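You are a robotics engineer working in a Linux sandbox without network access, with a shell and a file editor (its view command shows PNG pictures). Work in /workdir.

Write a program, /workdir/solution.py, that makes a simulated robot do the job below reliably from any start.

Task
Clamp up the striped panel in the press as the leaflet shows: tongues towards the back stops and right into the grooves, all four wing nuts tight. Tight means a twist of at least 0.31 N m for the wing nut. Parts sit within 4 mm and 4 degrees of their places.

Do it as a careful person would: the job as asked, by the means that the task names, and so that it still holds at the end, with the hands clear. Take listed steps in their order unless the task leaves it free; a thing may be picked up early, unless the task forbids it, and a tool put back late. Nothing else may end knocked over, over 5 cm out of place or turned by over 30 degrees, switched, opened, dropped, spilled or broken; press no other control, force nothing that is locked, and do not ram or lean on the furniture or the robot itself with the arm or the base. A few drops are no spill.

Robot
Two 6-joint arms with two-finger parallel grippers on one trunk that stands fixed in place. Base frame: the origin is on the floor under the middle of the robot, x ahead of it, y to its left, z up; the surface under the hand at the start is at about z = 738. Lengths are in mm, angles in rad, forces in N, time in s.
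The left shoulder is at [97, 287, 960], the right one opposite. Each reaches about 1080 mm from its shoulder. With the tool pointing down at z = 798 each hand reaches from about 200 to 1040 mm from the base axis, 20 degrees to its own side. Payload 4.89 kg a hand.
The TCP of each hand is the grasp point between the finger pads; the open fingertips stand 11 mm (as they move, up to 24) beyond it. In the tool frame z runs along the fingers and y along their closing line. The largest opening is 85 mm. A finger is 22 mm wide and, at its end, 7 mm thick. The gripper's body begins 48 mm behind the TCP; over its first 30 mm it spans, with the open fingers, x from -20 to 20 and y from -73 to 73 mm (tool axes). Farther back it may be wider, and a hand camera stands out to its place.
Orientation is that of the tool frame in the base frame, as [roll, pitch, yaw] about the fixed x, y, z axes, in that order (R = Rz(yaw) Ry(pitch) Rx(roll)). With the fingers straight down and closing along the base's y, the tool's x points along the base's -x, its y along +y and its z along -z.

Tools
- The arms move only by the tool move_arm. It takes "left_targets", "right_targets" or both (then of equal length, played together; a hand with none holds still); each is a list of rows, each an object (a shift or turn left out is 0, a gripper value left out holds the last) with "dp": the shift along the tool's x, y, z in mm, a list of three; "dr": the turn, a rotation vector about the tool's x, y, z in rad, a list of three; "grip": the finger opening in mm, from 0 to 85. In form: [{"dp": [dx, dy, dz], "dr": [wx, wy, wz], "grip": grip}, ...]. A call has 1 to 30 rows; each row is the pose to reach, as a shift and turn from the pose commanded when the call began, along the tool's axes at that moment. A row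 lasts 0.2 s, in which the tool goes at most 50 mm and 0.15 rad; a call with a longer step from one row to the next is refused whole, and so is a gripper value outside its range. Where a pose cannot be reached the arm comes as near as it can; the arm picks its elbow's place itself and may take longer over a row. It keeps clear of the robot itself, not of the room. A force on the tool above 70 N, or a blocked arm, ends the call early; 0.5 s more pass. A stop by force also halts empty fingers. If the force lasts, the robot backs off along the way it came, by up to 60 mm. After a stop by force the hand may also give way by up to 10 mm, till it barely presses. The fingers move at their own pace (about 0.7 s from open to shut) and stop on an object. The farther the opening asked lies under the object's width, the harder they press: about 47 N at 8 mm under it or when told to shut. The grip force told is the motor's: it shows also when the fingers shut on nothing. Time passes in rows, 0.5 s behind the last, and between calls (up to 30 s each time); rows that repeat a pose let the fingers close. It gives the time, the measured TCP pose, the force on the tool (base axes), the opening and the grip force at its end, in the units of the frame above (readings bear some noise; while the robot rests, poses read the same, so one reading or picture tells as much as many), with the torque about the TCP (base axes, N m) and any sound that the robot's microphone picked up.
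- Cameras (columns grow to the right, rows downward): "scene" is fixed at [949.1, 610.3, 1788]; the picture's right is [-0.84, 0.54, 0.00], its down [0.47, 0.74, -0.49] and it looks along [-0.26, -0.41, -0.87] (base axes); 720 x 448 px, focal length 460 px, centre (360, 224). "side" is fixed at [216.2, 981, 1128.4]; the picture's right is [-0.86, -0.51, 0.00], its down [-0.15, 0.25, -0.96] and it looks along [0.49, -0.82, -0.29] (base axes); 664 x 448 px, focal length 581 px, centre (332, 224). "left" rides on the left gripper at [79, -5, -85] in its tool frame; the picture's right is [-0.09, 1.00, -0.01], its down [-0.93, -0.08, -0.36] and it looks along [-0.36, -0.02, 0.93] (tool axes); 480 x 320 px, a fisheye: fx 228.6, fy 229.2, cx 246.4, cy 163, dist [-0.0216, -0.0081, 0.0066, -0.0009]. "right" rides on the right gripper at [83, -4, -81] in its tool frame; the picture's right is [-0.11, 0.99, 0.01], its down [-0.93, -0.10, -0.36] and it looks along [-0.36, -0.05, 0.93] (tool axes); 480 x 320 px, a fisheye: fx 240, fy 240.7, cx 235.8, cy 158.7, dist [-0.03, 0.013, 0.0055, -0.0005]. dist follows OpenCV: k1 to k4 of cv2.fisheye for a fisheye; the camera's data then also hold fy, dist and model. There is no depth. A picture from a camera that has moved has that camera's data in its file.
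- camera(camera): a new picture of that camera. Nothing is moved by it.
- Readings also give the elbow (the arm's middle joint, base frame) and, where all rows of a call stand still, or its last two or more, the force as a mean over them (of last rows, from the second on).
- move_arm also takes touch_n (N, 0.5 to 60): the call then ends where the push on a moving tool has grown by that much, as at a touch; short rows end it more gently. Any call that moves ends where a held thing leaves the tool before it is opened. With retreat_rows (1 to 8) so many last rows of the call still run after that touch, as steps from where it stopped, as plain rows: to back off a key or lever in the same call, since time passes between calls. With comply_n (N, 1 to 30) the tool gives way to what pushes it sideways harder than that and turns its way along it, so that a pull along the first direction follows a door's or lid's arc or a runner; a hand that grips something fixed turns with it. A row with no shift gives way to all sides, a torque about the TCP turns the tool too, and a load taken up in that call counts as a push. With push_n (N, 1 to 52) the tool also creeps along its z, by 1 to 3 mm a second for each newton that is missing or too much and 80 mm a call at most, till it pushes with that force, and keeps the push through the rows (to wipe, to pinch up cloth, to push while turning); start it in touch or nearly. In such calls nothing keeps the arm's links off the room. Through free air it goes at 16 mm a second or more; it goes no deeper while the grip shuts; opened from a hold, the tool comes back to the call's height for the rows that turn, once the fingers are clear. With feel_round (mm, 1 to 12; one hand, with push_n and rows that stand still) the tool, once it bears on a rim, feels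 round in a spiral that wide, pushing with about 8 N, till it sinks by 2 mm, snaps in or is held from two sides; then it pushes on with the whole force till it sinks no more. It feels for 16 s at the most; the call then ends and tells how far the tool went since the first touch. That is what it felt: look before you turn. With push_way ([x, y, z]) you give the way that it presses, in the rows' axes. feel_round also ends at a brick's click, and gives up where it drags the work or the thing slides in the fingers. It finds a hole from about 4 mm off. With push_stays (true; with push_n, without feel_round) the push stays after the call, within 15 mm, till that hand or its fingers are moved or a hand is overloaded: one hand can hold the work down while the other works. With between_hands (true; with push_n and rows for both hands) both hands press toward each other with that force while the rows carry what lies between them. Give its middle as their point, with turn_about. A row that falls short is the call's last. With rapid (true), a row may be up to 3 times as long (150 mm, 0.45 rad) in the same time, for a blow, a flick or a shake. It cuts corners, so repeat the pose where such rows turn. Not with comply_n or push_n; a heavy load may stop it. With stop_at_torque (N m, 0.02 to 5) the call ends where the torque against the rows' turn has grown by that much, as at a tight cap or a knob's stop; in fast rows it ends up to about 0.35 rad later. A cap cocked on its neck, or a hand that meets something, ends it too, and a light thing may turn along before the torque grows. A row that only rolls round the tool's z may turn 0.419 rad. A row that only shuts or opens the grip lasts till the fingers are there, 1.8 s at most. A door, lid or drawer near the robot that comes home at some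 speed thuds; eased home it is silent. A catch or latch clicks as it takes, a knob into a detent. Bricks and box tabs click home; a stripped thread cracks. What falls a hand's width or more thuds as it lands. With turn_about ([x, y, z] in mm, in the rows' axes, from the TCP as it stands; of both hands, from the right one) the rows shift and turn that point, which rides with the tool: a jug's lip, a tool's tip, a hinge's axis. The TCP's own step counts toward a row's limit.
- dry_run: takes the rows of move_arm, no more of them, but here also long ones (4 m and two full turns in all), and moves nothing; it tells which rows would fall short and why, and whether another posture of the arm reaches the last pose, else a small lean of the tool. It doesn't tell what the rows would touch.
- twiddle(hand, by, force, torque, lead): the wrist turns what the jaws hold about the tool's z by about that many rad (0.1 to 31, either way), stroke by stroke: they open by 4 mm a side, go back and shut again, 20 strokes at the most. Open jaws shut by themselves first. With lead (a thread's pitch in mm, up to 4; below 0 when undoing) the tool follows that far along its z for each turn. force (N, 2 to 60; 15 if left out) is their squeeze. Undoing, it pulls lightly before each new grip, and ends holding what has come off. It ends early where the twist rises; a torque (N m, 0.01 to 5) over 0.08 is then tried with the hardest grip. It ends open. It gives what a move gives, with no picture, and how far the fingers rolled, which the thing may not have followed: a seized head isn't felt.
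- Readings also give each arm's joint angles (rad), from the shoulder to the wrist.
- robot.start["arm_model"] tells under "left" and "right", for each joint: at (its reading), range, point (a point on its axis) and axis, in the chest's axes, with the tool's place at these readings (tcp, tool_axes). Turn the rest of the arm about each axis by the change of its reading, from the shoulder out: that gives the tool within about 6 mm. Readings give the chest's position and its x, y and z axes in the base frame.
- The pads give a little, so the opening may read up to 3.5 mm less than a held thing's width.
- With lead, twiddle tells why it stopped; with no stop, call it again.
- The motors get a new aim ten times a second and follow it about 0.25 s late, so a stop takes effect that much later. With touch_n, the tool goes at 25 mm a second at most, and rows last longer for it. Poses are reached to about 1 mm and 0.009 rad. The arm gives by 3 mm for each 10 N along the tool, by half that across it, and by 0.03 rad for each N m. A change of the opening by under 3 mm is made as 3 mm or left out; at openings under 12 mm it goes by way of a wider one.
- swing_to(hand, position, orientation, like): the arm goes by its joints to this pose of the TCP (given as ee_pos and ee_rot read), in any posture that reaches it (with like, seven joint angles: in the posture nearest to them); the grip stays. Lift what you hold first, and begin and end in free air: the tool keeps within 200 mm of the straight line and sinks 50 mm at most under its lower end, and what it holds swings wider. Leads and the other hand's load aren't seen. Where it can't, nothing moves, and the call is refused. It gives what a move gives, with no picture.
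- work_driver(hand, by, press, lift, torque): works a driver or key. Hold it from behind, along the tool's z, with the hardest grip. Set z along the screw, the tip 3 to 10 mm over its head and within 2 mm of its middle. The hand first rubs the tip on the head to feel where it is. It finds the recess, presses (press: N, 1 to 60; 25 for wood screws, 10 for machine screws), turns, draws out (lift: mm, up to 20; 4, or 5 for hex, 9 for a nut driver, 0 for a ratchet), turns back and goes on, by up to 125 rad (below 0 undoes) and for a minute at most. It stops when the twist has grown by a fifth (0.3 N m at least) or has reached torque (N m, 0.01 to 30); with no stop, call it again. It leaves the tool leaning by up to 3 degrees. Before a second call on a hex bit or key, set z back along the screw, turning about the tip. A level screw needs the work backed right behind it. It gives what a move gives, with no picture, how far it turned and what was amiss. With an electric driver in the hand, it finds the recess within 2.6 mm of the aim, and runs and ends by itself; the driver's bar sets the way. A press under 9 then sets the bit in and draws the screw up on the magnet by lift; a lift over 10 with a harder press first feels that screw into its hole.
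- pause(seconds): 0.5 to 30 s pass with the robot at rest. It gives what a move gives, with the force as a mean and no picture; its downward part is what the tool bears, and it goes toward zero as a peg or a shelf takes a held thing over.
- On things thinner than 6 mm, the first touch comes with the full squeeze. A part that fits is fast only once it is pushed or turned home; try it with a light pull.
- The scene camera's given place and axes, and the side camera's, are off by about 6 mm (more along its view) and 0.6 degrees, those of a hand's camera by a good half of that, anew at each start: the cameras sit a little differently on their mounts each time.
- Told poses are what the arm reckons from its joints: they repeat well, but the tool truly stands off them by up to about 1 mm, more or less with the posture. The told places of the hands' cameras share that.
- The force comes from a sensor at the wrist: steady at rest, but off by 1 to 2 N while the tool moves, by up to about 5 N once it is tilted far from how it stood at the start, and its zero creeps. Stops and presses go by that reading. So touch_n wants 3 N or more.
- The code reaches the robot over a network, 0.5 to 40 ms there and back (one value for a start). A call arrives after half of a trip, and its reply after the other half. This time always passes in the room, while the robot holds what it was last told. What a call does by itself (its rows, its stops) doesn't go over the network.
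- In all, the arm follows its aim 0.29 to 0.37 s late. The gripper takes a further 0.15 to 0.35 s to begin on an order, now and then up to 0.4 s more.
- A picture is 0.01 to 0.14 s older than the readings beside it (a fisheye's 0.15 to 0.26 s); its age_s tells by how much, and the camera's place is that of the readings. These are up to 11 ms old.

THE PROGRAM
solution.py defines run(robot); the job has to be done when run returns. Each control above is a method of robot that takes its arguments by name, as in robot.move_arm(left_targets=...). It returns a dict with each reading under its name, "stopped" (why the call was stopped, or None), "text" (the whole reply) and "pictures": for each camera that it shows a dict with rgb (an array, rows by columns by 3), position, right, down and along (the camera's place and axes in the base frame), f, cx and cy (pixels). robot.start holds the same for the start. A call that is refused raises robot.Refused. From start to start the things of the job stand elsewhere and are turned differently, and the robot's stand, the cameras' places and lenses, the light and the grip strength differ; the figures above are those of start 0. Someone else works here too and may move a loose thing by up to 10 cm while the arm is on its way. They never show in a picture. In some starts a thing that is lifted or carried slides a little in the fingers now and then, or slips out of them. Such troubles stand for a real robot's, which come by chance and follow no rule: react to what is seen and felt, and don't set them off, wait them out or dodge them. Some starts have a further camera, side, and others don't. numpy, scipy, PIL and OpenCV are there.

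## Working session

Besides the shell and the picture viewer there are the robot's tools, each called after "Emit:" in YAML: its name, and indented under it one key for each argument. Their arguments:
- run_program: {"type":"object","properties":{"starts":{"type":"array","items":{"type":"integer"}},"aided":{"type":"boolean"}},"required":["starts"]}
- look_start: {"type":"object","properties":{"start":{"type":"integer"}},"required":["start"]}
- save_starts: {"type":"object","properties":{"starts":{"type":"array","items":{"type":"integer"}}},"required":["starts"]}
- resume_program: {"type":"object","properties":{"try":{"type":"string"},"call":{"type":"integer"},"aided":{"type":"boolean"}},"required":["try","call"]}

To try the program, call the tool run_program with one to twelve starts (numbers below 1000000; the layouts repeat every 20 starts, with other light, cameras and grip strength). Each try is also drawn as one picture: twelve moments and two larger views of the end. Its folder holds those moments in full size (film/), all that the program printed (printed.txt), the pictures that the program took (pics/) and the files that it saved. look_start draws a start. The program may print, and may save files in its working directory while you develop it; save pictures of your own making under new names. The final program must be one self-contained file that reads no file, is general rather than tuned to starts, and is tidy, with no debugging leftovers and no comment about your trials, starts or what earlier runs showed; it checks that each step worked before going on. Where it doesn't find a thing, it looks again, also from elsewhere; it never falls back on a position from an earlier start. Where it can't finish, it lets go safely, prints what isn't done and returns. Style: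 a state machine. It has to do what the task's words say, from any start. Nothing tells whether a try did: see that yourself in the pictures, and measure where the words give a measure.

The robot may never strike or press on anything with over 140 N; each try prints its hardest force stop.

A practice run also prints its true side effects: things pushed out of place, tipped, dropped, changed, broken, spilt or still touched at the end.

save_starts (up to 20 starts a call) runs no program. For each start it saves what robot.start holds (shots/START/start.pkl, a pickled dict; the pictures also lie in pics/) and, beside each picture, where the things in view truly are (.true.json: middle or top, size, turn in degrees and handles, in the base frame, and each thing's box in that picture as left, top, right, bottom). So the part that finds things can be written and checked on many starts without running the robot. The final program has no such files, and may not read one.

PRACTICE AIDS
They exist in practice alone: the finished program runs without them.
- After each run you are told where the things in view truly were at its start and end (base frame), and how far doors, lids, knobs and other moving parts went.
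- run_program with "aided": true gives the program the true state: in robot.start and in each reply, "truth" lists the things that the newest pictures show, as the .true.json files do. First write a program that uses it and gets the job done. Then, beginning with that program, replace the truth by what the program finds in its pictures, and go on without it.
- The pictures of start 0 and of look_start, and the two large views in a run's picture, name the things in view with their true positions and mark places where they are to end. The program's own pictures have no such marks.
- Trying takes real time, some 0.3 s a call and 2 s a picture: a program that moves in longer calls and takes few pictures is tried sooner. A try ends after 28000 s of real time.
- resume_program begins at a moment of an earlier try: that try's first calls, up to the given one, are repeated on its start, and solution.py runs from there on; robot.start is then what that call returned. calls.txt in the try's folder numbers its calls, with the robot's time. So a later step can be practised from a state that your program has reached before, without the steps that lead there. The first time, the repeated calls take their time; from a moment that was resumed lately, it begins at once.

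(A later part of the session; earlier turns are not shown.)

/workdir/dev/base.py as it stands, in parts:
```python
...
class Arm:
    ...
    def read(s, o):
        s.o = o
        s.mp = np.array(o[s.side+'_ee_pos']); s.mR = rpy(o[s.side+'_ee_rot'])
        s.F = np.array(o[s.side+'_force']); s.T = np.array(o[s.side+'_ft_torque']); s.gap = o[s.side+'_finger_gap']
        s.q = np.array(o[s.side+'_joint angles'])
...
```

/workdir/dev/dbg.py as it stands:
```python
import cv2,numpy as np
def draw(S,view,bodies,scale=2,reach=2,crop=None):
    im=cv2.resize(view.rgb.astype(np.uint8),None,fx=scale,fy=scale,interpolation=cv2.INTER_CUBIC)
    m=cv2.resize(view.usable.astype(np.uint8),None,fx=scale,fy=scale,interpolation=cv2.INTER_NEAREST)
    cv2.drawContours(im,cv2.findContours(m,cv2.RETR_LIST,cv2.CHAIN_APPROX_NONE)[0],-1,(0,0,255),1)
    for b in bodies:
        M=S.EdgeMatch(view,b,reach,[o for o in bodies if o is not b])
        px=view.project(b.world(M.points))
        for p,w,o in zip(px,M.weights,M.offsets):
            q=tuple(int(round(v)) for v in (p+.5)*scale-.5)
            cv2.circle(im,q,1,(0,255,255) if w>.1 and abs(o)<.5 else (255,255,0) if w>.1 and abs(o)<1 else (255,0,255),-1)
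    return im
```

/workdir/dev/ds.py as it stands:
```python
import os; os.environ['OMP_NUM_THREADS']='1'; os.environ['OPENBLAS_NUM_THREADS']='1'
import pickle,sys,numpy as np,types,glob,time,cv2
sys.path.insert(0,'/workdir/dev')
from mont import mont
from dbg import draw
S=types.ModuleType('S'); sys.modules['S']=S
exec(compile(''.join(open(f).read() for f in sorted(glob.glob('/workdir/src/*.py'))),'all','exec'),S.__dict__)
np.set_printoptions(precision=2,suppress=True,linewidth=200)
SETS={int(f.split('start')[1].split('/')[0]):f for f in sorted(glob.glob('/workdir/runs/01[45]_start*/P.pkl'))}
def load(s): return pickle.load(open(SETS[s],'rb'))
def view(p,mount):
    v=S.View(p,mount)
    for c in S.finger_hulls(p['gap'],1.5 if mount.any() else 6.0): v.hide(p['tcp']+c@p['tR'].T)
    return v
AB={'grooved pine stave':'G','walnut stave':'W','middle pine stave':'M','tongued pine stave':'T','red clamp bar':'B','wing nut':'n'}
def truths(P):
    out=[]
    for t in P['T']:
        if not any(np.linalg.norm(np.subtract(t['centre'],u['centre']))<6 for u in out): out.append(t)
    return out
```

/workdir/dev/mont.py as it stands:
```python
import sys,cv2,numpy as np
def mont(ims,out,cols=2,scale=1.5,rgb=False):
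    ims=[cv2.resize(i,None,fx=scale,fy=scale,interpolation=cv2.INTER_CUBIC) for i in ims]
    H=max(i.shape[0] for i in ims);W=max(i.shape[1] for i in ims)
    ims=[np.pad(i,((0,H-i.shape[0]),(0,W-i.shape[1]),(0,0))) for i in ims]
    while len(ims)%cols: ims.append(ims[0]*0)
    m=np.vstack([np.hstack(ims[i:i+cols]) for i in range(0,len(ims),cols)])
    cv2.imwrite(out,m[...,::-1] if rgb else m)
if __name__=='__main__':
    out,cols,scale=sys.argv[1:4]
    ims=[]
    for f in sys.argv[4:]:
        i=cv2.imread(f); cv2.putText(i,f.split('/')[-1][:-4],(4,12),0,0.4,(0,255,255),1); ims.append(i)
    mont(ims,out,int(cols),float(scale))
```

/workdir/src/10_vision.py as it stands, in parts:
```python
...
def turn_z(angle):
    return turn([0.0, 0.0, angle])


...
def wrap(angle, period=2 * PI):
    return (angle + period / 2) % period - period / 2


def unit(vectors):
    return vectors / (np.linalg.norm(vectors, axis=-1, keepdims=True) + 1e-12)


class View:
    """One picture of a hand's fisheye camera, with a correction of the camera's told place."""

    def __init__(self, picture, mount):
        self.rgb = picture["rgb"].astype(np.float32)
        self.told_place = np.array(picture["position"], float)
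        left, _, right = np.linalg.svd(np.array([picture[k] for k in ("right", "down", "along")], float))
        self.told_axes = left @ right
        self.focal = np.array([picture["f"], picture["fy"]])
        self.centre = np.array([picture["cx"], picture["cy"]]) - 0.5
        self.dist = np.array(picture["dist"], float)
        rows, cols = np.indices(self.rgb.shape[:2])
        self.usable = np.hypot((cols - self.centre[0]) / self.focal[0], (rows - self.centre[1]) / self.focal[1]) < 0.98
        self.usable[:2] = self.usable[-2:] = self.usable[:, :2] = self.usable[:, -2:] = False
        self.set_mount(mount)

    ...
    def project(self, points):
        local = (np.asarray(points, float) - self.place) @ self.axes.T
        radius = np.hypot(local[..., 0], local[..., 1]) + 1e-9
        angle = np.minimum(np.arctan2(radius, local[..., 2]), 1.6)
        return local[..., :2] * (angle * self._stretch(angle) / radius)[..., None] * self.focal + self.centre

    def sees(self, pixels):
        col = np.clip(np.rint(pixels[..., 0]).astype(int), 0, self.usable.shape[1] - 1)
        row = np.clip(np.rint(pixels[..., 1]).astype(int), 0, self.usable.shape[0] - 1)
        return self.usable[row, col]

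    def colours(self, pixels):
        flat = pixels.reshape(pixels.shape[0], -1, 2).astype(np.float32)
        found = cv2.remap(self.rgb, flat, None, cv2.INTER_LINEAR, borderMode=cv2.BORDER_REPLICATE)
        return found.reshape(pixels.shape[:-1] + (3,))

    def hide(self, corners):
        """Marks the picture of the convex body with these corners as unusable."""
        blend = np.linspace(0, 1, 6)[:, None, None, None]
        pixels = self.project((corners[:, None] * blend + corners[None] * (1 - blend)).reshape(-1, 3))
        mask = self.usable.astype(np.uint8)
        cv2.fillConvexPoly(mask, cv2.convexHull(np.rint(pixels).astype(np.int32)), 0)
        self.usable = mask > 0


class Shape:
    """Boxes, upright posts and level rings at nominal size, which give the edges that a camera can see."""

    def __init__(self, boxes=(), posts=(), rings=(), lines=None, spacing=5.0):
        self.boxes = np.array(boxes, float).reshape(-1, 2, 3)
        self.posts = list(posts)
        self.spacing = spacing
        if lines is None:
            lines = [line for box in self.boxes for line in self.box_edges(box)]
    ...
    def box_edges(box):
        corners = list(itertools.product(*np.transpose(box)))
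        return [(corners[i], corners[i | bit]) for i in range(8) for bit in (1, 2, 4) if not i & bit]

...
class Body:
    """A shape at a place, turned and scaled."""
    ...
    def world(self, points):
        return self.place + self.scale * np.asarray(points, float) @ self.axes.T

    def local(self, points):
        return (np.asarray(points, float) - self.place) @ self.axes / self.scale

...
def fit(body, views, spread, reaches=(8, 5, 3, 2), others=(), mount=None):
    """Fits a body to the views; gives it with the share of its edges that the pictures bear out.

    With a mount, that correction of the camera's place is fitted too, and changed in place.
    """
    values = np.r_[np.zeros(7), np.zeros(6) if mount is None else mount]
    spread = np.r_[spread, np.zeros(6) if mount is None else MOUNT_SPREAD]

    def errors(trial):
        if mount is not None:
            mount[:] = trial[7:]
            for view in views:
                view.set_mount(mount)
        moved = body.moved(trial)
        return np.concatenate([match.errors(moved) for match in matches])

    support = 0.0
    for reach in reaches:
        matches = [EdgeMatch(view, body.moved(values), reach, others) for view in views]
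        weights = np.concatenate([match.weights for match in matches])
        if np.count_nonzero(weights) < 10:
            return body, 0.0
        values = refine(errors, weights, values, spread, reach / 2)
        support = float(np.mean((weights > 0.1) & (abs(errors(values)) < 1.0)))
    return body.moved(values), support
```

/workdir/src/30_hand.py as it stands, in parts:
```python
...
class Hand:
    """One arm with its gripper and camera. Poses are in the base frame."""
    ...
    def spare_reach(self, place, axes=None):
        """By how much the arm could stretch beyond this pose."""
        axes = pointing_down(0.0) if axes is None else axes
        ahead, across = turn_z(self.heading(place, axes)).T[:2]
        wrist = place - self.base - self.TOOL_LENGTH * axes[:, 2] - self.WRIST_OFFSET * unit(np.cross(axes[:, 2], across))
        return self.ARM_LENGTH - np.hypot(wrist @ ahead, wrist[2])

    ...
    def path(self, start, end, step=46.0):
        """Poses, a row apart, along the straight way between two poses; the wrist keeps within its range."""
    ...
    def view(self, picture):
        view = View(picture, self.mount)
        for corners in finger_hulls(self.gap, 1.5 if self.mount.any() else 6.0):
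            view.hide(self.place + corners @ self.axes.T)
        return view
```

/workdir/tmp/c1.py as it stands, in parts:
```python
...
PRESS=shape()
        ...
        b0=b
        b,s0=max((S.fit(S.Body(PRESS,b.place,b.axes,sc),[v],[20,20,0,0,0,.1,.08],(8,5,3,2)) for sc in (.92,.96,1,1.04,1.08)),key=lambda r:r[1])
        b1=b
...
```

```bash
cd /workdir && python3 - <<'E'
s=open('tmp/c1.py').read()
s=s.replace("S.Body(PRESS,b.place,b.axes,sc),[v],[20,20,0,0,0,.1,.08],(8,5,3,2)) for sc in (.92,.96,1,1.04,1.08))","S.Body(PRESS,b.place+[-4,dy,0],b.axes,sc),[v],[20,20,0,0,0,.1,.08],(8,5,3,2)) for sc in (.94,1,1.06) for dy in (-14,-7,0))")
open('tmp/c1.py','w').write(s)
E
python3 tmp/c1.py | awk '{print $1,$2,$(NF-1)}' | tr '\n' ';'; cat > tmp/m1.py <<'E'
import sys; sys.path.insert(0,'/workdir/dev')
from ds import *
C=pickle.load(open('/workdir/tmp/cal.pkl','rb'))
def tones(c):
    l=np.log(c+3.); return np.stack([l[...,1],l[...,0]-l[...,1],l[...,1]-l[...,2]],-1)
ims=[]
for s in map(int,sys.argv[1:]):
    P=load(s); T=truths(P)
    num=0;den=0
    for h in ('left','right'):
        pl,yaw,sc,m,tz=C[s,h]; sd=1 if h=='left' else -1
        V=[view(P[h+k],m) for k in ('s0','s1','s2','s3','c')]
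        g=np.stack(np.meshgrid(np.arange(280,1150,2.),np.arange(-700,750,2.),[pl[2]+20*sc],indexing='ij'),-1)[:,:,0]
        n=0;d=0
        for v in V:
            px=v.project(g); w=v.sees(px)*S.unit(v.place-g)[...,2]**12
            n=n+tones(v.colours(px))*w[...,None]; d=d+w
        ref=np.median((n/(d[...,None]+1e-9))[d>.3],0)
        num=num+n-ref*d[...,None]; den=den+d
    F=num/(den[...,None]+1e-9)
    q=np.clip(np.maximum(F[...,0]/.6*(F[...,1]+F[...,2]>.05),F[...,1]/.25),0,1)
    rgb=np.exp(np.stack([F[...,0]+F[...,1],F[...,0],F[...,0]-F[...,2]],-1))*90
    ims+= [np.clip(rgb,0,255).astype(np.uint8),np.repeat((q*255).astype(np.uint8)[...,None],3,2)]
mont(ims,'/workdir/tmp/a.png',2,1.1,True)
E
python3 tmp/m1.py 41 44 45
```

```text
41 l 0.89;41 r 0.89;42 l 0.90;42 r 0.91;43 l 0.88;43 r 0.89;44 l 0.92;44 r 0.90;45 l 0.89;45 r 0.90;46 l 0.87;46 r 0.91;48 l 0.88;48 r 0.90;49 l 0.87;49 r 0.91;50 l 0.89;50 r 0.92;51 l 0.89;51 r 0.90;52 l 0.90;52 r 0.89;53 l 0.89;53 r 0.87;54 l 0.92;54 r 0.91;56 l 0.90;56 r 0.91;57 l 0.85;57 r 0.88;58 l 0.92;58 r 0.89;
```

View /workdir/tmp/a.png

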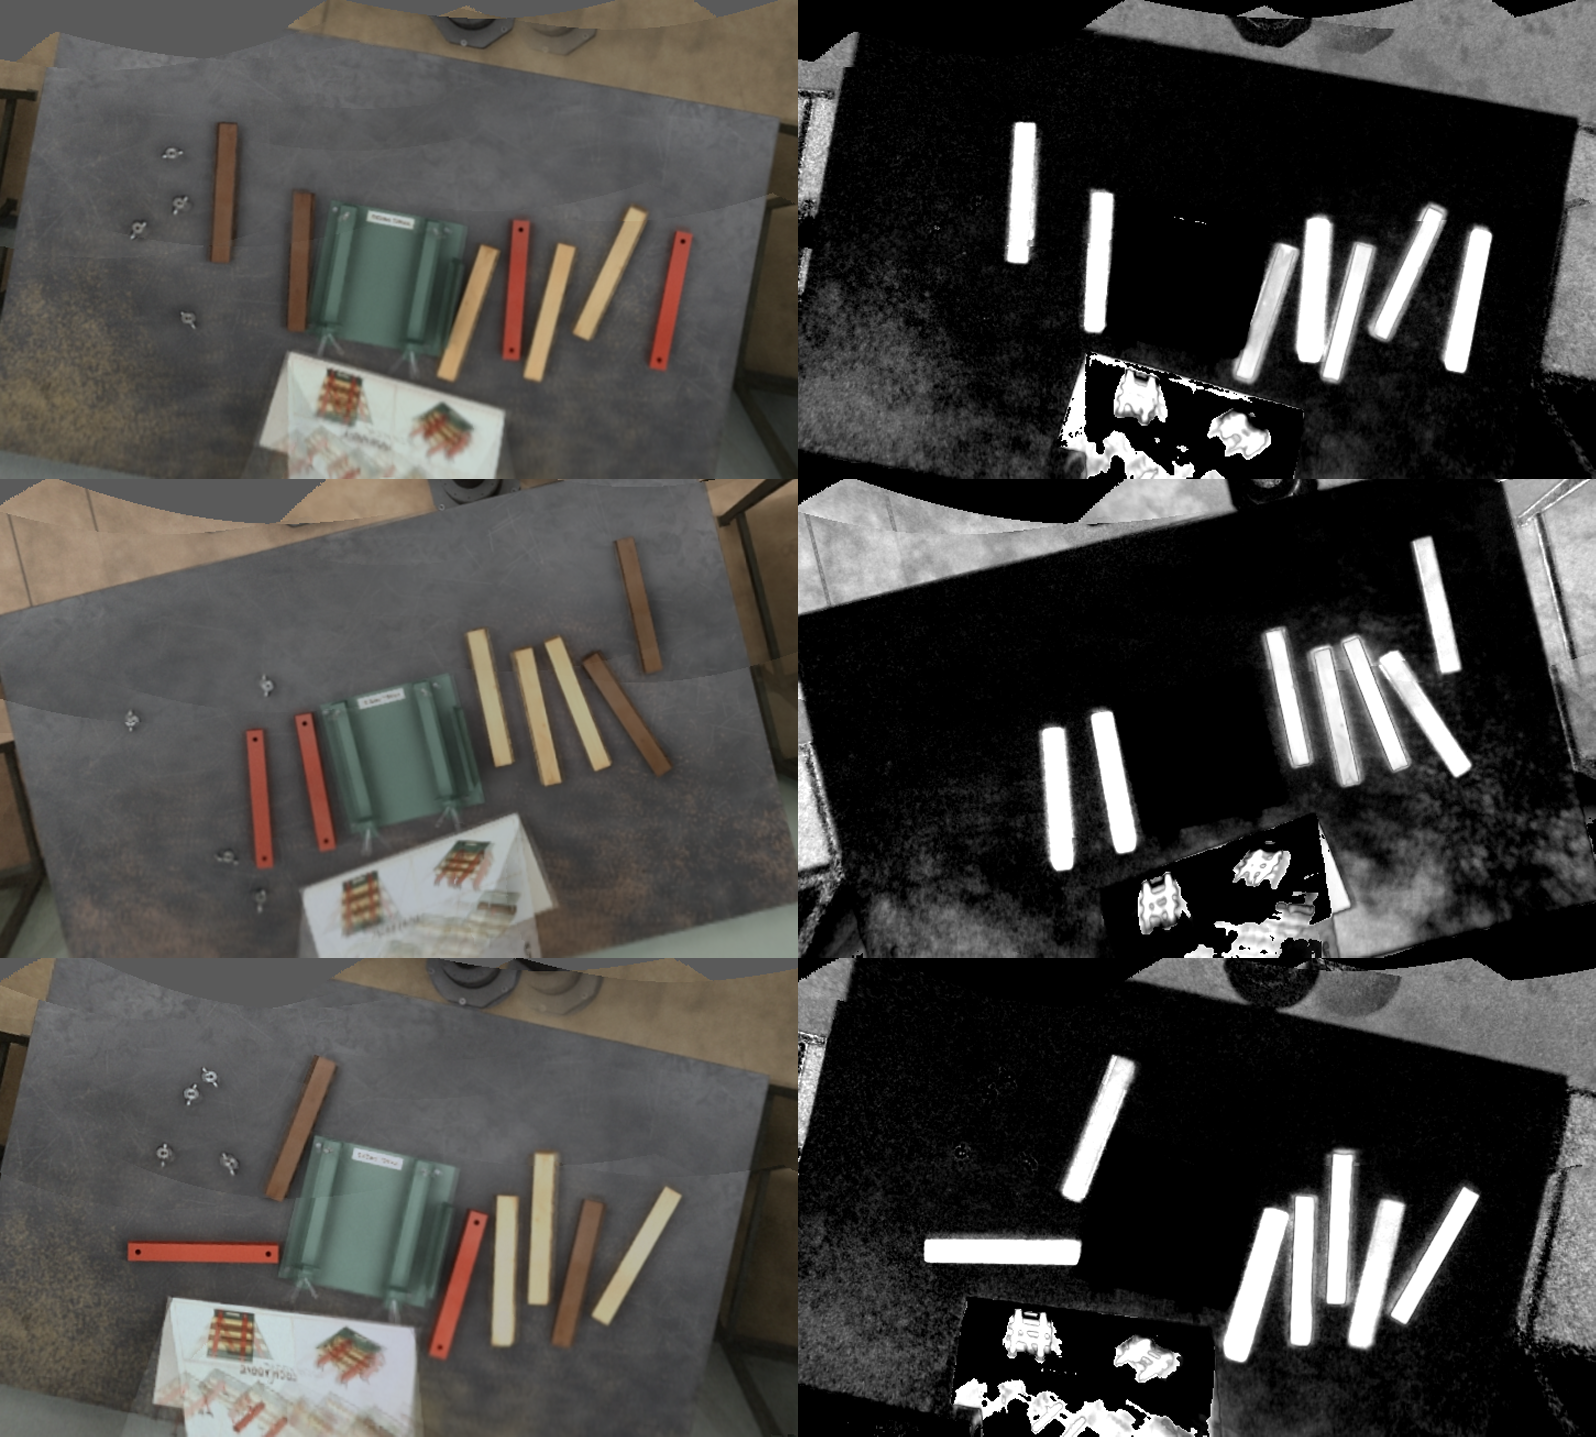

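```bash
cd /workdir && cat > tmp/n1.py <<'E'
import sys; sys.path.insert(0,'/workdir/dev')
from ds import *
C=pickle.load(open('/workdir/tmp/cal.pkl','rb'))
ims=[]
for s in sorted(SETS):
    P=load(s)
    for k,p in P.items():
        if k.startswith('nut'):
            pl,yaw,sc,m,tz=C[s,p['hand']]; v=view(p,m)
            c=v.project(np.array(p['thing']['centre']))
            ims.append(cv2.getRectSubPix(p['rgb'],(70,70),tuple(c)))
print(len(ims))
mont(ims[:48],'/workdir/tmp/a.png',8,2.8,True)
E
python3 tmp/n1.py; ls runs/009_start0/pics | tail -8; ls runs/007_start0/pics | tail
```

```text
64
303_scene.json
303_scene.png
354_scene.json
354_scene.png
396_scene.json
396_scene.png
398_scene.json
398_scene.png
271_scene.json
271_scene.png
273_scene.json
273_scene.png
275_scene.json
275_scene.png
277_right.json
277_right.png
278_scene.json
278_scene.png
```

View /workdir/tmp/a.png

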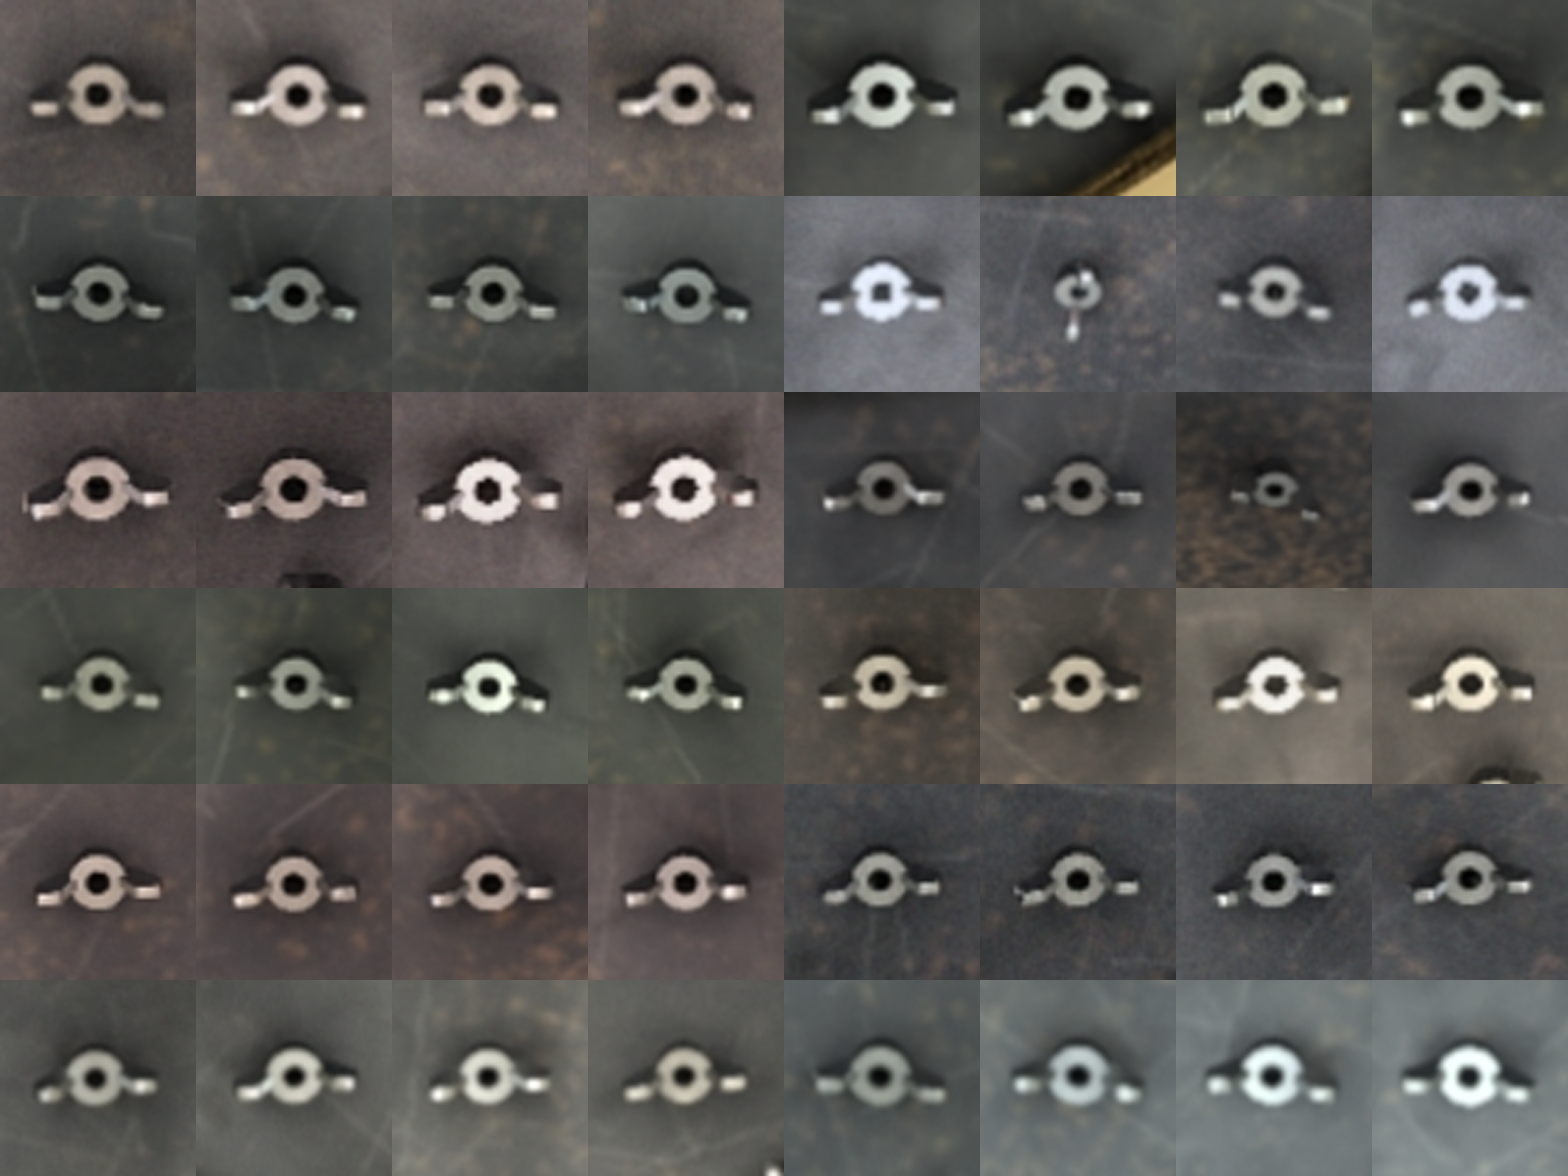

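```bash
cd /workdir && cat > tmp/r1.py <<'E'
import sys; sys.path.insert(0,'/workdir/dev')
from ds import *
C=pickle.load(open('/workdir/tmp/cal.pkl','rb'))
rb=types.SimpleNamespace(start=pickle.load(open('shots/0/start.pkl','rb')))
H=[S.Hand(rb,n) for n in ('left','right')]
for s in sorted(SETS):
    pl,yaw,sc,m,tz=C[s,'left']; B=S.Body(None,pl,S.turn_z(yaw),sc)
    print(s,' '.join('%s %4.0f/%4.0f'%(n,*[h.spare_reach(B.world(p)) for h in H]) for n,p in dict(BL=(112,80,125),BR=(112,-80,125),FL=(-112,80,125),FR=(-112,-80,125),G=(48,0,150),barL=(-15,80,150),barR=(-15,-80,150)).items()))
E
python3 tmp/r1.py
```

```text
41 BL  -16/ -57 BR  -63/  33 FL  193/  99 FR  133/ 208 G   18/  35 barL   98/  30 barR   45/ 129
42 BL   85/ -59 BR   21/  36 FL  308/ 114 FR  223/ 232 G  113/  41 barL  205/  37 barR  132/ 144
43 BL   52/  70 BR  -33/ 149 FL  255/ 253 FR  147/ 356 G   64/ 165 barL  163/ 171 barR   66/ 261
44 BL   49/ -59 BR  -46/ -19 FL  214/ 139 FR  100/ 189 G   46/  18 barL  140/  49 barR   36/  94
45 BL  -12/ -26 BR  -64/  72 FL  212/ 137 FR  145/ 258 G   23/  73 barL  110/  65 barR   51/ 174
46 BL   32/ -13 BR  -60/  29 FL  194/ 178 FR   85/ 232 G   29/  63 barL  122/  92 barR   21/ 140
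48 BL   69/ -33 BR    8/  50 FL  266/ 128 FR  189/ 229 G   92/  56 barL  176/  56 barR  107/ 148
49 BL   95/  67 BR   17/ 149 FL  290/ 234 FR  191/ 339 G  108/ 159 barL  201/ 160 barR  113/ 253
50 BL   23/  -7 BR  -39/  83 FL  237/ 160 FR  157/ 272 G   50/  88 barL  139/  86 barR   69/ 187
51 BL  104/  57 BR   25/ 128 FL  281/ 224 FR  182/ 313 G  112/ 142 barL  201/ 149 barR  112/ 228
52 BL  166/ -20 BR   97/  75 FL  373/ 142 FR  282/ 259 G  186/  76 barL  277/  70 barR  198/ 176
53 BL   67/ -19 BR  -28/  34 FL  248/ 181 FR  131/ 250 G   68/  66 barL  167/  90 barR   61/ 152
54 BL   42/  11 BR   -8/ 101 FL  238/ 153 FR  176/ 262 G   70/  99 barL  149/  90 barR   93/ 190
56 BL  -18/ -25 BR  -60/  69 FL  189/ 122 FR  135/ 234 G   18/  66 barL   95/  57 barR   47/ 160
57 BL  125/ -40 BR   36/  31 FL  323/ 154 FR  209/ 245 G  133/  53 barL  233/  67 barR  132/ 147
58 BL  111/ -42 BR   63/  59 FL  322/ 102 FR  259/ 223 G  144/  52 barL  225/  39 barR  170/ 150
```

```bash
cd /workdir
python3 - <<'E'
s=open('/workdir/src/10_vision.py').read()
s=s.replace('''    def __init__(self, picture, mount):
        self.rgb = picture["rgb"].astype(np.float32)
''','''    def __init__(self, picture, mount, table_tone):
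        self.rgb = picture["rgb"].astype(np.float32)
        self.table_tone = table_tone
''')
s=s.replace('''    def hide(self, corners):''','''    def tones(self, pixels):
        """Lightness, redness and yellowness, as logarithms and against the table's."""
        red, green, blue = np.moveaxis(np.log(self.colours(pixels) + 3.0), -1, 0)
        return np.stack([green, red - green, green - blue], -1) - self.table_tone

    def hide(self, corners):''')
s=s.replace('''class Shape:''','''class Plan:
    """A level patch as seen from straight above, blended from views; the steepest view counts most."""

    def __init__(self, views, area, height, pixel):
        (x0, x1), (y0, y1) = area
        self.pixel = pixel
        self.points = grid(np.arange(x0, x1, pixel), np.arange(y0, y1, pixel), [height])[:, :, 0]
        total, weights = 0.0, 1e-12
        for view in views:
            pixels = view.project(self.points)
            weight = view.sees(pixels) * unit(view.place - self.points)[..., 2] ** 12
            total, weights = total + view.tones(pixels) * weight[..., None], weights + weight
        self.tones = (total / weights[..., None]).astype(np.float32)
        self.seen = weights > 1e-4

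    def offsets(self, reach):
        """The x and y of the cells of a filter kernel."""
        cells = int(reach / self.pixel) + 1
        return np.mgrid[-cells:cells + 1, -cells:cells + 1] * self.pixel

    def mean(self, values, kernel):
        return cv2.filter2D(values, -1, (kernel / kernel.sum()).astype(np.float32))

    def largest_patch(self, mask):
        """The outline of the largest patch of the mask, in mm."""
        mask = cv2.morphologyEx((mask & self.seen).astype(np.uint8), cv2.MORPH_OPEN, np.ones((5, 5)))
        outlines = cv2.findContours(mask, cv2.RETR_EXTERNAL, cv2.CHAIN_APPROX_NONE)[0]
        cols, rows = max(outlines, key=cv2.contourArea, default=np.zeros((1, 1, 2), int))[:, 0].T
        return self.points[rows, cols, :2].astype(np.float32)


class Shape:''')
s=s.replace('''class View:''','''def grid(xs, ys, zs):
    return np.stack(np.meshgrid(xs, ys, zs, indexing="ij"), -1).astype(float)


class View:''')
open('/workdir/src/10_vision.py','w').write(s)
s=open('/workdir/dev/ds.py').read()
s=s.replace("def view(p,mount):\n    v=S.View(p,mount)","def view(p,mount,tone=np.zeros(3)):\n    v=S.View(p,mount,tone)")
s+='''
C=pickle.load(open('/workdir/tmp/cal.pkl','rb'))
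def setup(s):
    P=load(s); tone={}
    for h,sd in (('left',1),('right',-1)):
        pl=S.Plan([view(P[h+'s%d'%i],C[s,h][3]) for i in range(4)],((400,900),sorted((sd*150,sd*600))),740,8.)
        tone[h]=np.median(pl.tones[pl.seen],0)
    pl,yaw,sc,m,tz=C[s,'left']
    return P,S.Body(S.PRESS,pl,S.turn_z(yaw),sc),lambda k:view(P[k],C[s,P[k]['hand']][3],tone[P[k]['hand']])
'''
open('/workdir/dev/ds.py','w').write(s)
E
cat > src/20_things.py <<'E'


# ---------------------------------------------------------------- the things of the job, at nominal size

RAIL_Y, RAIL_TOP, STOP_X, FENCE_Y, STUD_X, STUD_TOP = 80.0, 34.4, 85.8, 130.4, 112.4, 85.0
HALF_LENGTH, STAVE_WIDTH, STAVE_HEIGHT, TONGUE, BAR_WIDTH, BAR_HEIGHT = 130.0, 32.0, 20.0, 5.0, 30.0, 22.0
HUB_RADIUS, HUB_HEIGHT, BORE_RADIUS, WING_SPAN, WING_HEIGHT = 9.5, 12.0, 3.75, 42.4, 23.0


def rectangle(x0, x1, y0, y1, z):
    corners = [(x0, y0, z), (x0, y1, z), (x1, y1, z), (x1, y0, z)]
    return list(zip(corners, corners[1:] + corners[:1]))


def press_shape():
    """The origin lies on the table between the studs, x points to the back stops and y to the side fence."""
    plate = 5.5
    boxes = [((-129.0, -119.6, 0.0), (129.7, 139.4, plate)), ((-64.2, FENCE_Y, plate), (85.0, 139.0, 49.0))]
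    for y in (-RAIL_Y, RAIL_Y):
        boxes += [((-126.7, y - 14.5, plate), (127.9, y + 14.5, RAIL_TOP)),
                  ((STOP_X, y - 14.5, RAIL_TOP), (97.4, y + 14.5, 50.1))]
    label = rectangle(-122.8, -102.1, -45.3, 45.3, plate + 0.2)
    studs = list(itertools.product((-STUD_X, STUD_X), (-RAIL_Y, RAIL_Y)))
    return Shape(boxes, [(x, y, 3.6, RAIL_TOP, STUD_TOP) for x, y in studs], [(x, y, STUD_TOP, 3.6) for x, y in studs],
                 label + [line for box in boxes for line in Shape.box_edges(box)])


def stick_shape(width, height, tongue=False, holes=False):
    """A stave or a bar: the origin lies under its middle, x runs along it and the tongue points along y."""
    boxes = [((-HALF_LENGTH, -width / 2, 0.0), (HALF_LENGTH, width / 2, height))]
    lines = rectangle(-HALF_LENGTH, HALF_LENGTH, -width / 2, width / 2, height)
    if tongue:
        boxes.append(((-HALF_LENGTH, width / 2, 7.0), (HALF_LENGTH, width / 2 + TONGUE, 13.0)))
        lines.append(((-HALF_LENGTH, width / 2 + TONGUE, 13.0), boxes[1][1]))
    return Shape(boxes, rings=[(x, 0.0, height, 4.6) for x in (-STUD_X, STUD_X) if holes], lines=lines)


def nut_shape():
    """The origin lies under the hub, and the wings stand along x."""
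    wings = [((9.0, -2.35, 6.0), (20.5, 2.35, 22.5)), ((-20.5, -2.35, 6.0), (-9.0, 2.35, 22.5))]
    crests = [((side * 10.5, y, WING_HEIGHT), (side * 20.0, y, WING_HEIGHT)) for side in (-1, 1) for y in (-2.35, 2.35)]
    return Shape(wings, [(0.0, 0.0, HUB_RADIUS, 0.0, HUB_HEIGHT)],
                 [(0.0, 0.0, HUB_HEIGHT, radius) for radius in (HUB_RADIUS, BORE_RADIUS)], crests, spacing=2.0)


PRESS, NUT = press_shape(), nut_shape()
PLAIN_STAVE = stick_shape(STAVE_WIDTH, STAVE_HEIGHT)
TONGUED_STAVE = stick_shape(STAVE_WIDTH, STAVE_HEIGHT, tongue=True)
BAR = stick_shape(BAR_WIDTH, BAR_HEIGHT, holes=True)


# ---------------------------------------------------------------- finding things in pictures

def best_fit(bodies, views, spread, reaches, others=()):
    return max((fit(body, views, spread, reaches, others) for body in bodies), key=lambda found: found[1])


def steepest(views, place, count):
    """The views that look most steeply down on a place."""
    showing = [view for view in views if view.sees(view.project(place))]
    return sorted(showing, key=lambda view: -unit(view.place - place)[2])[:count]


def stick_kind(tone):
    lightness, redness, _ = tone
    return "bar" if redness > 0.47 else "pine" if lightness > 0.31 else "walnut"


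def find_sticks(views, area, floor, scale):
    """The staves and bars that lie level at the height floor, as (kind, body)."""
    plan = Plan(views, area, floor + STAVE_HEIGHT * scale, 3.0)
    lightness, redness, yellowness = np.moveaxis(plan.tones, -1, 0)
    woody = np.clip(np.maximum(lightness / 0.6 * (redness + yellowness > 0.08), redness / 0.25), 0, 1).astype(np.float32)
    x, y = plan.offsets(HALF_LENGTH * scale + 15)
    yaws, scores = np.radians(np.arange(-90, 90, 3)), []
    for yaw in yaws:
        outside = np.maximum(abs(x * np.cos(yaw) + y * np.sin(yaw)) - HALF_LENGTH * scale,
                             abs(y * np.cos(yaw) - x * np.sin(yaw)) - STAVE_WIDTH / 2 * scale)
        scores.append(plan.mean(woody, outside < 0) - plan.mean(woody, (outside > 0) & (outside < 13)))
    scores, found = np.array(scores), []
    while scores.max() > 0.3:
        index, row, col = np.unravel_index(scores.argmax(), scores.shape)
        body = Body(PLAIN_STAVE, np.r_[plan.points[row, col, :2], floor], turn_z(yaws[index]), scale)
        along, across, _ = np.moveaxis(abs(body.local(plan.points)), -1, 0)
        kind = stick_kind(np.median(plan.tones[(along < 110) & (across < 10)], axis=0))
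        scores[:, (along < 1.7 * HALF_LENGTH) & (across < 24)] = 0
        body.shape = BAR if kind == "bar" else PLAIN_STAVE
        body, support = fit(body, steepest(views, body.place, 3), [10, 6, 0, 0, 0, 0.05, 0], (5, 3, 2))
        found.append((kind, body, support, np.array(scores).max()))
    return found


def find_nuts(views, area, floor, scale, others=()):
    """The wing nuts that stand upright at the height floor: light rings round dark bores, the clearest first."""
    plan = Plan(views, area, floor + HUB_HEIGHT * scale, 1.25)
    blue = plan.tones[..., 0] - plan.tones[..., 2]
    x, y = plan.offsets(15 * scale)
    radius = np.hypot(x, y) / scale
    ring = (radius > 5.2) & (radius < 8.2)
    dimmest = np.min([plan.mean(blue, ring & (a * x + b * y > 0.7 * radius * scale))
                      for a, b in ((1, 0), (0, 1), (-1, 0), (0, -1))], axis=0)
    score = np.minimum(dimmest - plan.mean(blue, radius < 2.5),
                       2 * (plan.mean(blue, ring) - plan.mean(blue, (radius > 11) & (radius < 14))))
    score *= ndimage.minimum_filter(plan.seen, 15)
    found = []
    while score.max() > 0.1 and len(found) < 12:
        best = score.max()
        place = plan.points[np.unravel_index(score.argmax(), score.shape)]
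        score[np.linalg.norm(plan.points - place, axis=2) < 20] = 0
        found.append((place, best))
    return found
E
cat > tmp/f1.py <<'E'
import sys; sys.path.insert(0,'/workdir/dev')
from ds import *
for s in sorted(SETS):
    P,press,V=setup(s); T=truths(P); t0=time.process_time()
    views=[V(h+'s%d'%i) for h in ('left','right') for i in range(4)]
    F=S.find_sticks(views,((250,1200),(-750,800)),press.place[2],press.scale); t1=time.process_time()
    out=[]
    for k,b,sp,nx in F:
        t=min(T,key=lambda t:np.linalg.norm(t['centre'][:2]-b.place[:2])); e=b.local(t['centre'])
        out.append(f"{k[0]}{AB[t['name']]}({e[0]:.0f},{e[1]:.0f},{S.wrap(np.degrees(b.yaw)-t['yaw'],180):.0f}) {sp:.2f}" if np.hypot(*e[:2])<20 else f"FALSE{k[0]}{b.place[:2].round()} {sp:.2f}")
    print(s,' '.join(out),'%.1fs'%(t1-t0))
    N=S.find_nuts(views,((250,1200),(-750,800)),press.place[2],press.scale); out=[]
    for p,sc in N:
        t=min(T,key=lambda t:np.linalg.norm(t['centre'][:2]-p[:2])); e=np.linalg.norm(t['centre'][:2]-p[:2])
        nb=min([np.linalg.norm(np.maximum(abs(b.local(p))[:2]-[130,16],0)) for k,b,sp,_ in F if sp>.5]+[np.linalg.norm(np.maximum(abs(press.local(p))[:2]-[130,140],0))])
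        if nb>10: out.append(f"n{e:.0f}:{sc:.2f}" if e<5 else f"F{p[:2].round()}{sc:.2f}")
    print('    ',' '.join(out[:7]),'%.1fs'%(time.process_time()-t1))
E
sed -i 's/view = View(picture, self.mount)/view = View(picture, self.mount, self.table_tone)/' src/30_hand.py; sed -i 's/        weights = np.concatenate(\[match.weights for match in matches\])/        weights = np.concatenate([match.weights for match in matches] + [[]])/' src/10_vision.py; python3 tmp/f1.py
```

```text
41 wW(4,-3,-0) 0.83 wW(2,3,1) 0.97 pM(1,2,0) 0.86 pG(1,-1,1) 0.87 bB(1,-1,-0) 0.99 pT(1,1,1) 0.84 bB(0,-1,-0) 0.92 FALSEp[1060. -193.] 0.40 FALSEp[1166.    3.] 0.40 FALSEp[1152.  -34.] 0.41 FALSEw[ 549. -662.] 0.38 1.5s
     n1:1.12 n1:1.02 n3:0.98 n2:0.93 F[ 811. -698.]0.22 F[ 649. -725.]0.21 F[ 530. -704.]0.15 1.6s
42 pG(0,1,0) 1.00 wW(0,-2,0) 1.00 wW(1,3,-0) 0.99 bB(0,-0,0) 0.98 pT(0,-3,0) 0.98 bB(9,0,-0) 0.76 pM(-0,3,0) 0.69 FALSEp[ 279. -111.] 0.68 FALSEp[247. -93.] 0.32 FALSEp[288. 132.] 0.78 FALSEp[1146.  173.] 0.38 1.5s
     n0:1.86 n1:1.78 n1:1.54 n1:1.37 F[ 828. -646.]0.20 1.6s
43 pG(2,-1,-0) 0.99 pM(1,-3,-0) 0.79 bB(1,1,-1) 0.94 wW(6,2,0) 0.91 wW(1,2,-1) 0.79 pT(1,2,-0) 0.93 bB(2,0,-1) 0.92 FALSEp[ 445. -751.] 0.33 FALSEp[913. -88.] 0.37 FALSEp[1006. -139.] 0.45 1.4s
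     n0:1.47 n2:1.37 n2:1.28 n2:0.87 F[ 901. -182.]0.32 F[ 952. -160.]0.30 F[902. -15.]0.23 1.5s
44 wW(2,-3,-0) 1.00 pM(1,2,-0) 1.00 pG(2,-1,0) 0.98 pT(2,-3,1) 0.85 wW(2,2,0) 0.97 bB(1,-0,0) 0.98 bB(1,-1,0) 0.98 FALSEw[479. 644.] 0.41 1.3s
     n0:0.51 n1:0.46 n2:0.39 n3:0.32 F[349. 632.]0.22 F[345. 655.]0.17 F[430. 676.]0.17 1.5s
45 pG(0,1,0) 0.98 wW(0,-2,1) 0.87 pM(-0,2,0) 0.75 pT(0,2,0) 0.70 bB(0,-0,0) 0.98 wW(2,2,-0) 0.97 FALSEw[ 509. -682.] 0.60 bB(0,-1,-0) 0.99 FALSEp[1117. -142.] 0.40 FALSEp[1073. -132.] 0.41 1.4s
     n0:1.62 n1:1.48 n2:1.46 n2:1.21 F[985. -81.]0.45 F[1011.  -31.]0.33 F[ 440. -706.]0.31 1.6s
46 pT(0,-2,-0) 0.98 pG(1,-1,-0) 0.99 wW(-0,-3,-0) 1.00 pM(-1,-3,-0) 0.86 wW(0,2,0) 0.99 bB(1,-0,0) 0.96 bB(1,-1,0) 0.98 FALSEp[959.  71.] 0.44 FALSEp[ 278. -102.] 0.21 FALSEp[1120. -184.] 0.39 FALSEp[ 399. -482.] 0.49 FALSEp[1040.  200.] 0.49 FALSEp[ 299. -364.] 0.20 1.7s
     n1:0.93 n1:0.76 n1:0.65 n2:0.25 F[1040.  -74.]0.17 F[524. 674.]0.14 F[369. 626.]0.14 1.6s
48 pG(-2,0,1) 0.86 pT(-1,3,-0) 1.00 wW(-2,2,-0) 0.84 pM(-3,1,0) 0.74 wW(-1,-4,1) 0.87 bB(-2,-1,1) 0.81 bB(-1,-1,-1) 0.93 FALSEw[ 704. -643.] 0.53 FALSEp[1094.  -42.] 0.44 FALSEp[1191.   71.] 0.38 FALSEp[1115. -118.] 0.35 1.6s
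     n1:1.55 n1:1.42 n1:0.97 n1:0.78 F[1025.  -78.]0.17 F[ 686. -679.]0.16 F[ 731. -680.]0.14 1.6s
49 pG(-1,0,-0) 0.82 pM(1,2,0) 0.97 pT(0,1,1) 0.81 wW(-0,-2,0) 0.96 bB(1,-0,0) 0.95 wW(0,3,-0) 0.97 bB(1,-0,-0) 0.88 FALSEp[1009.    2.] 0.37 FALSEw[437. 657.] 0.51 FALSEp[921.  31.] 0.27 bB(2,-18,-0) 0.42 1.5s
     n1:1.28 n2:1.21 n2:1.02 n1:0.89 F[931. 119.]0.18 F[895. -50.]0.17 F[ 470. -725.]0.16 1.7s
50 wW(1,3,0) 0.92 pG(1,0,0) 0.91 wW(1,2,0) 1.00 pM(1,2,0) 0.78 bB(0,1,0) 0.90 pT(0,2,-0) 0.89 bB(-1,0,-0) 0.97 FALSEp[1062. -169.] 0.44 FALSEp[306. 465.] 0.22 FALSEp[375. 511.] 0.50 FALSEp[ 396. -670.] 0.34 FALSEp[306.  33.] 0.49 1.7s
     n2:1.64 n1:1.55 n2:1.54 n2:1.52 F[971. -96.]0.50 F[1002.  -52.]0.43 F[990. -69.]0.33 1.6s
51 bB(-0,-1,-0) 0.99 pM(2,-3,0) 0.86 wW(1,-3,0) 0.94 wW(2,-3,-0) 0.95 pG(2,-0,0) 0.86 pT(1,1,0) 0.64 FALSEb[ 551. -255.] 0.67 FALSEp[1021. -251.] 0.52 FALSEw[ 251. -558.] 0.76 FALSEw[600. 652.] 0.52 FALSEp[ 895. -152.] 0.44 FALSEp[950. 146.] 0.40 1.7s
     n1:1.38 n1:1.37 n1:1.29 n2:1.26 F[ 848. -715.]0.24 F[ 871. -750.]0.24 F[ 931. -134.]0.21 1.6s
52 pG(-1,-1,-0) 0.99 wW(-0,3,-0) 0.98 pM(1,2,-0) 0.85 bB(-0,-0,0) 0.99 wW(1,-3,0) 0.99 bB(0,0,-1) 0.97 pT(1,-3,-0) 1.00 FALSEp[1047.  192.] 0.45 FALSEp[1001. -114.] 0.28 FALSEp[1059.   64.] 0.52 FALSEp[945. 124.] 0.25 1.5s
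     n1:0.67 n1:0.58 n2:0.57 n2:0.46 F[930. 201.]0.25 F[950. 210.]0.24 F[1065.  325.]0.15 1.5s
53 pG(1,1,0) 0.97 pM(-0,2,-0) 0.85 pT(0,-2,0) 0.80 wW(0,2,0) 0.99 wW(-0,-3,-0) 0.98 bB(-1,0,-1) 0.94 bB(1,1,0) 0.87 FALSEp[1199.  -45.] 0.38 FALSEw[592. 264.] 0.44 1.5s
     n1:0.52 n1:0.50 n1:0.48 n1:0.44 F[980.  59.]0.20 F[599. 706.]0.11 F[674. 690.]0.10 1.5s
54 pG(1,3,-0) 0.99 pT(1,-3,0) 0.76 pM(1,-1,0) 0.95 wW(2,-1,1) 0.99 wW(2,3,0) 0.99 bB(0,1,-0) 1.00 bB(1,2,-0) 1.00 FALSEw[ 528. -677.] 0.32 FALSEp[1057.  -84.] 0.37 FALSEp[1086.  -85.] 0.40 FALSEb[ 562. -212.] 0.35 FALSEp[1079.  -54.] 0.40 FALSEp[1079. -237.] 0.43 FALSEw[325. 167.] 0.79 1.9s
     n1:1.00 n1:0.99 n1:0.94 n1:0.92 F[976. -36.]0.33 F[1000.   10.]0.25 F[919. 648.]0.23 1.6s
56 pG(-0,-1,1) 1.00 pM(-1,-3,0) 0.93 wW(1,3,-0) 0.89 bB(1,1,-0) 0.97 FALSEw[ 538. -683.] 0.32 wW(2,3,1) 0.96 bB(13,0,-0) 0.74 pT(-0,-1,-0) 0.81 FALSEp[1088. -261.] 0.28 FALSEw[ 541. -734.] 0.31 FALSEp[1119. -133.] 0.42 FALSEp[1140. -241.] 0.37 FALSEw[ 275. -220.] 0.60 FALSEw[369. 146.] 0.34 1.5s
     n2:1.30 n1:1.08 n1:0.96 n1:0.92 F[1044.  -80.]0.30 F[1070.  -25.]0.25 F[336. 214.]0.22 1.6s
57 wW(1,2,0) 0.86 pG(1,1,0) 0.97 pT(1,-3,-0) 1.00 wW(0,2,-0) 0.91 bB(1,-0,-0) 0.97 pM(0,-2,0) 0.96 bB(-1,-0,-0) 0.95 FALSEw[1199. -756.] 0.37 FALSEp[1094.   89.] 0.43 FALSEp[981.  33.] 0.33 1.5s
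     n1:1.15 n1:0.96 n0:0.74 n1:0.62 F[974.  99.]0.20 F[ 959. -660.]0.19 F[ 921. -631.]0.16 1.6s
58 pM(0,-1,-1) 0.86 wW(0,-2,0) 1.00 pG(0,1,-0) 0.95 pT(0,3,0) 0.80 wW(1,-2,0) 0.90 bB(1,1,0) 1.00 bB(-0,-1,-0) 0.99 bB(-1,16,-3) 0.37 FALSEp[1103.  125.] 0.50 FALSEp[317. 574.] 0.59 FALSEp[ 333. -666.] 0.20 FALSEp[ 407. -558.] 0.33 FALSEw[501. 796.] 0.47 FALSEp[1001.   81.] 0.30 FALSEp[289. 538.] 0.38 1.6s
     n1:1.47 n0:0.81 n1:0.72 n0:0.68 F[999. 161.]0.44 F[ 648. -665.]0.31 F[986. 140.]0.26 1.6s
```

```bash
cd /workdir && cat > tmp/l1.py <<'E'
import sys; sys.path.insert(0,'/workdir/dev')
from ds import *
ims=[]
for s in sorted(SETS):
    P,press,V=setup(s); T=truths(P)
    views=[V(h+'s%d'%i) for h in ('left','right') for i in range(4)]
    c=press.place
    plan=S.Plan(views,((c[0]+80,c[0]+450),(c[1]-480,c[1]+480)),c[2],3.)
    l,r,y=np.moveaxis(plan.tones,-1,0)
    o=plan.largest_patch((l>.4)&(r+y<.15)&(press.local(plan.points)[...,0]>140))
    hull=cv2.approxPolyDP(cv2.convexHull(o),6,True)[:,0]
    e=np.roll(hull,-1,0)-hull; k=np.argmax(-e@press.axes[:2,1]); a,b=hull[k],hull[k]+e[k]
    w=np.linalg.norm(e[k]); yaw=np.arctan2(e[k][0],-e[k][1]); mid=(a+b)/2
    t=[t for t in T if 'leaflet' in t['name']]
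    print(s,press.local(np.r_[mid,c[2]])*press.scale,round(w),round(np.degrees(yaw),1),t and (t[0]['centre'],t[0]['size'],t[0]['yaw']+90))
    B=S.Body(None,np.r_[mid,c[2]],S.turn_z(yaw),1)
    for kk in ('rights1',):
        v=V(kk); im=v.rgb.astype(np.uint8).copy()
        q=np.array([(0,-w/2,0),(0,w/2,0),(190,w/2,265),(190,-w/2,265),(0,-w/2,0),(190,-w/2,0),(95,-w/2,265),(0,-w/2,0)])
        for p0,p1 in zip(q,q[1:]): cv2.polylines(im,[v.project(B.world(np.linspace(p0,p1,20))).round().astype(np.int32)],False,(255,0,255))
        ims.append(im)
mont(ims[:6],'tmp/a.png',3,1.1,True)
E
python3 tmp/l1.py
```

```text
41 [190.04  64.03   0.  ] 403 -16.0 ([1075.0, -6.0, 874.0], [407.0, 187.0, 257.0], -16.0)
42 [228.47   4.78   0.  ] 440 -5.1 ([1045.0, 62.0, 881.0], [443.0, 203.0, 280.0], -5.0)
43 [199.94   8.97   0.  ] 393 -0.9 ([963.0, -99.0, 862.0], [401.0, 184.0, 253.0], -1.0)
44 [187.85 -17.54   0.  ] 412 20.0 ([1058.0, 77.0, 875.0], [418.0, 192.0, 264.0], 20.0)
45 [202.87 -86.74   0.  ] 448 -7.7 ([1036.0, -182.0, 877.0], [449.0, 206.0, 284.0], -8.0)
46 [209.38  -5.43   0.  ] 403 12.5 ([1063.0, 5.0, 868.0], [407.0, 187.0, 257.0], 13.0)
48 [201.84 -65.48   0.  ] 430 -7.6 ([1025.0, -50.0, 884.0], [436.0, 200.0, 275.0], -8.0)
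49 [209.34  88.35   0.  ] 401 -6.0 ([968.0, 20.0, 860.0], [408.0, 187.0, 258.0], -6.0)
50 [ 199.31 -114.72    0.  ] 429 -16.7 ([1006.0, -200.0, 878.0], [434.0, 199.0, 274.0], -17.0)
51 [186.68  28.84   0.  ] 263 11.2 ([966.0, -52.0, 866.0], [410.0, 188.0, 259.0], 11.0)
52 [236.01  -1.49   0.  ] 450 0.0 ([987.0, 104.0, 891.0], [452.0, 207.0, 285.0], 1.0)
53 [203.32 -61.5    0.  ] 425 11.0 ([1044.0, -16.0, 868.0], [428.0, 196.0, 270.0], 11.0)
54 [216.95 -65.37   0.  ] 434 -8.7 ([1023.0, -140.0, 880.0], [438.0, 201.0, 277.0], -9.0)
56 [220.01 -63.99   0.  ] 442 -18.2 ([1061.0, -186.0, 883.0], [448.0, 205.0, 283.0], -18.0)
57 [216.01 -98.54   0.  ] 399 1.3 ([1019.0, 10.0, 869.0], [405.0, 186.0, 256.0], 2.0)
58 [245.35  10.12   0.  ] 395 -6.1 ([1033.0, 70.0, 864.0], [400.0, 183.0, 252.0], -7.0)
```

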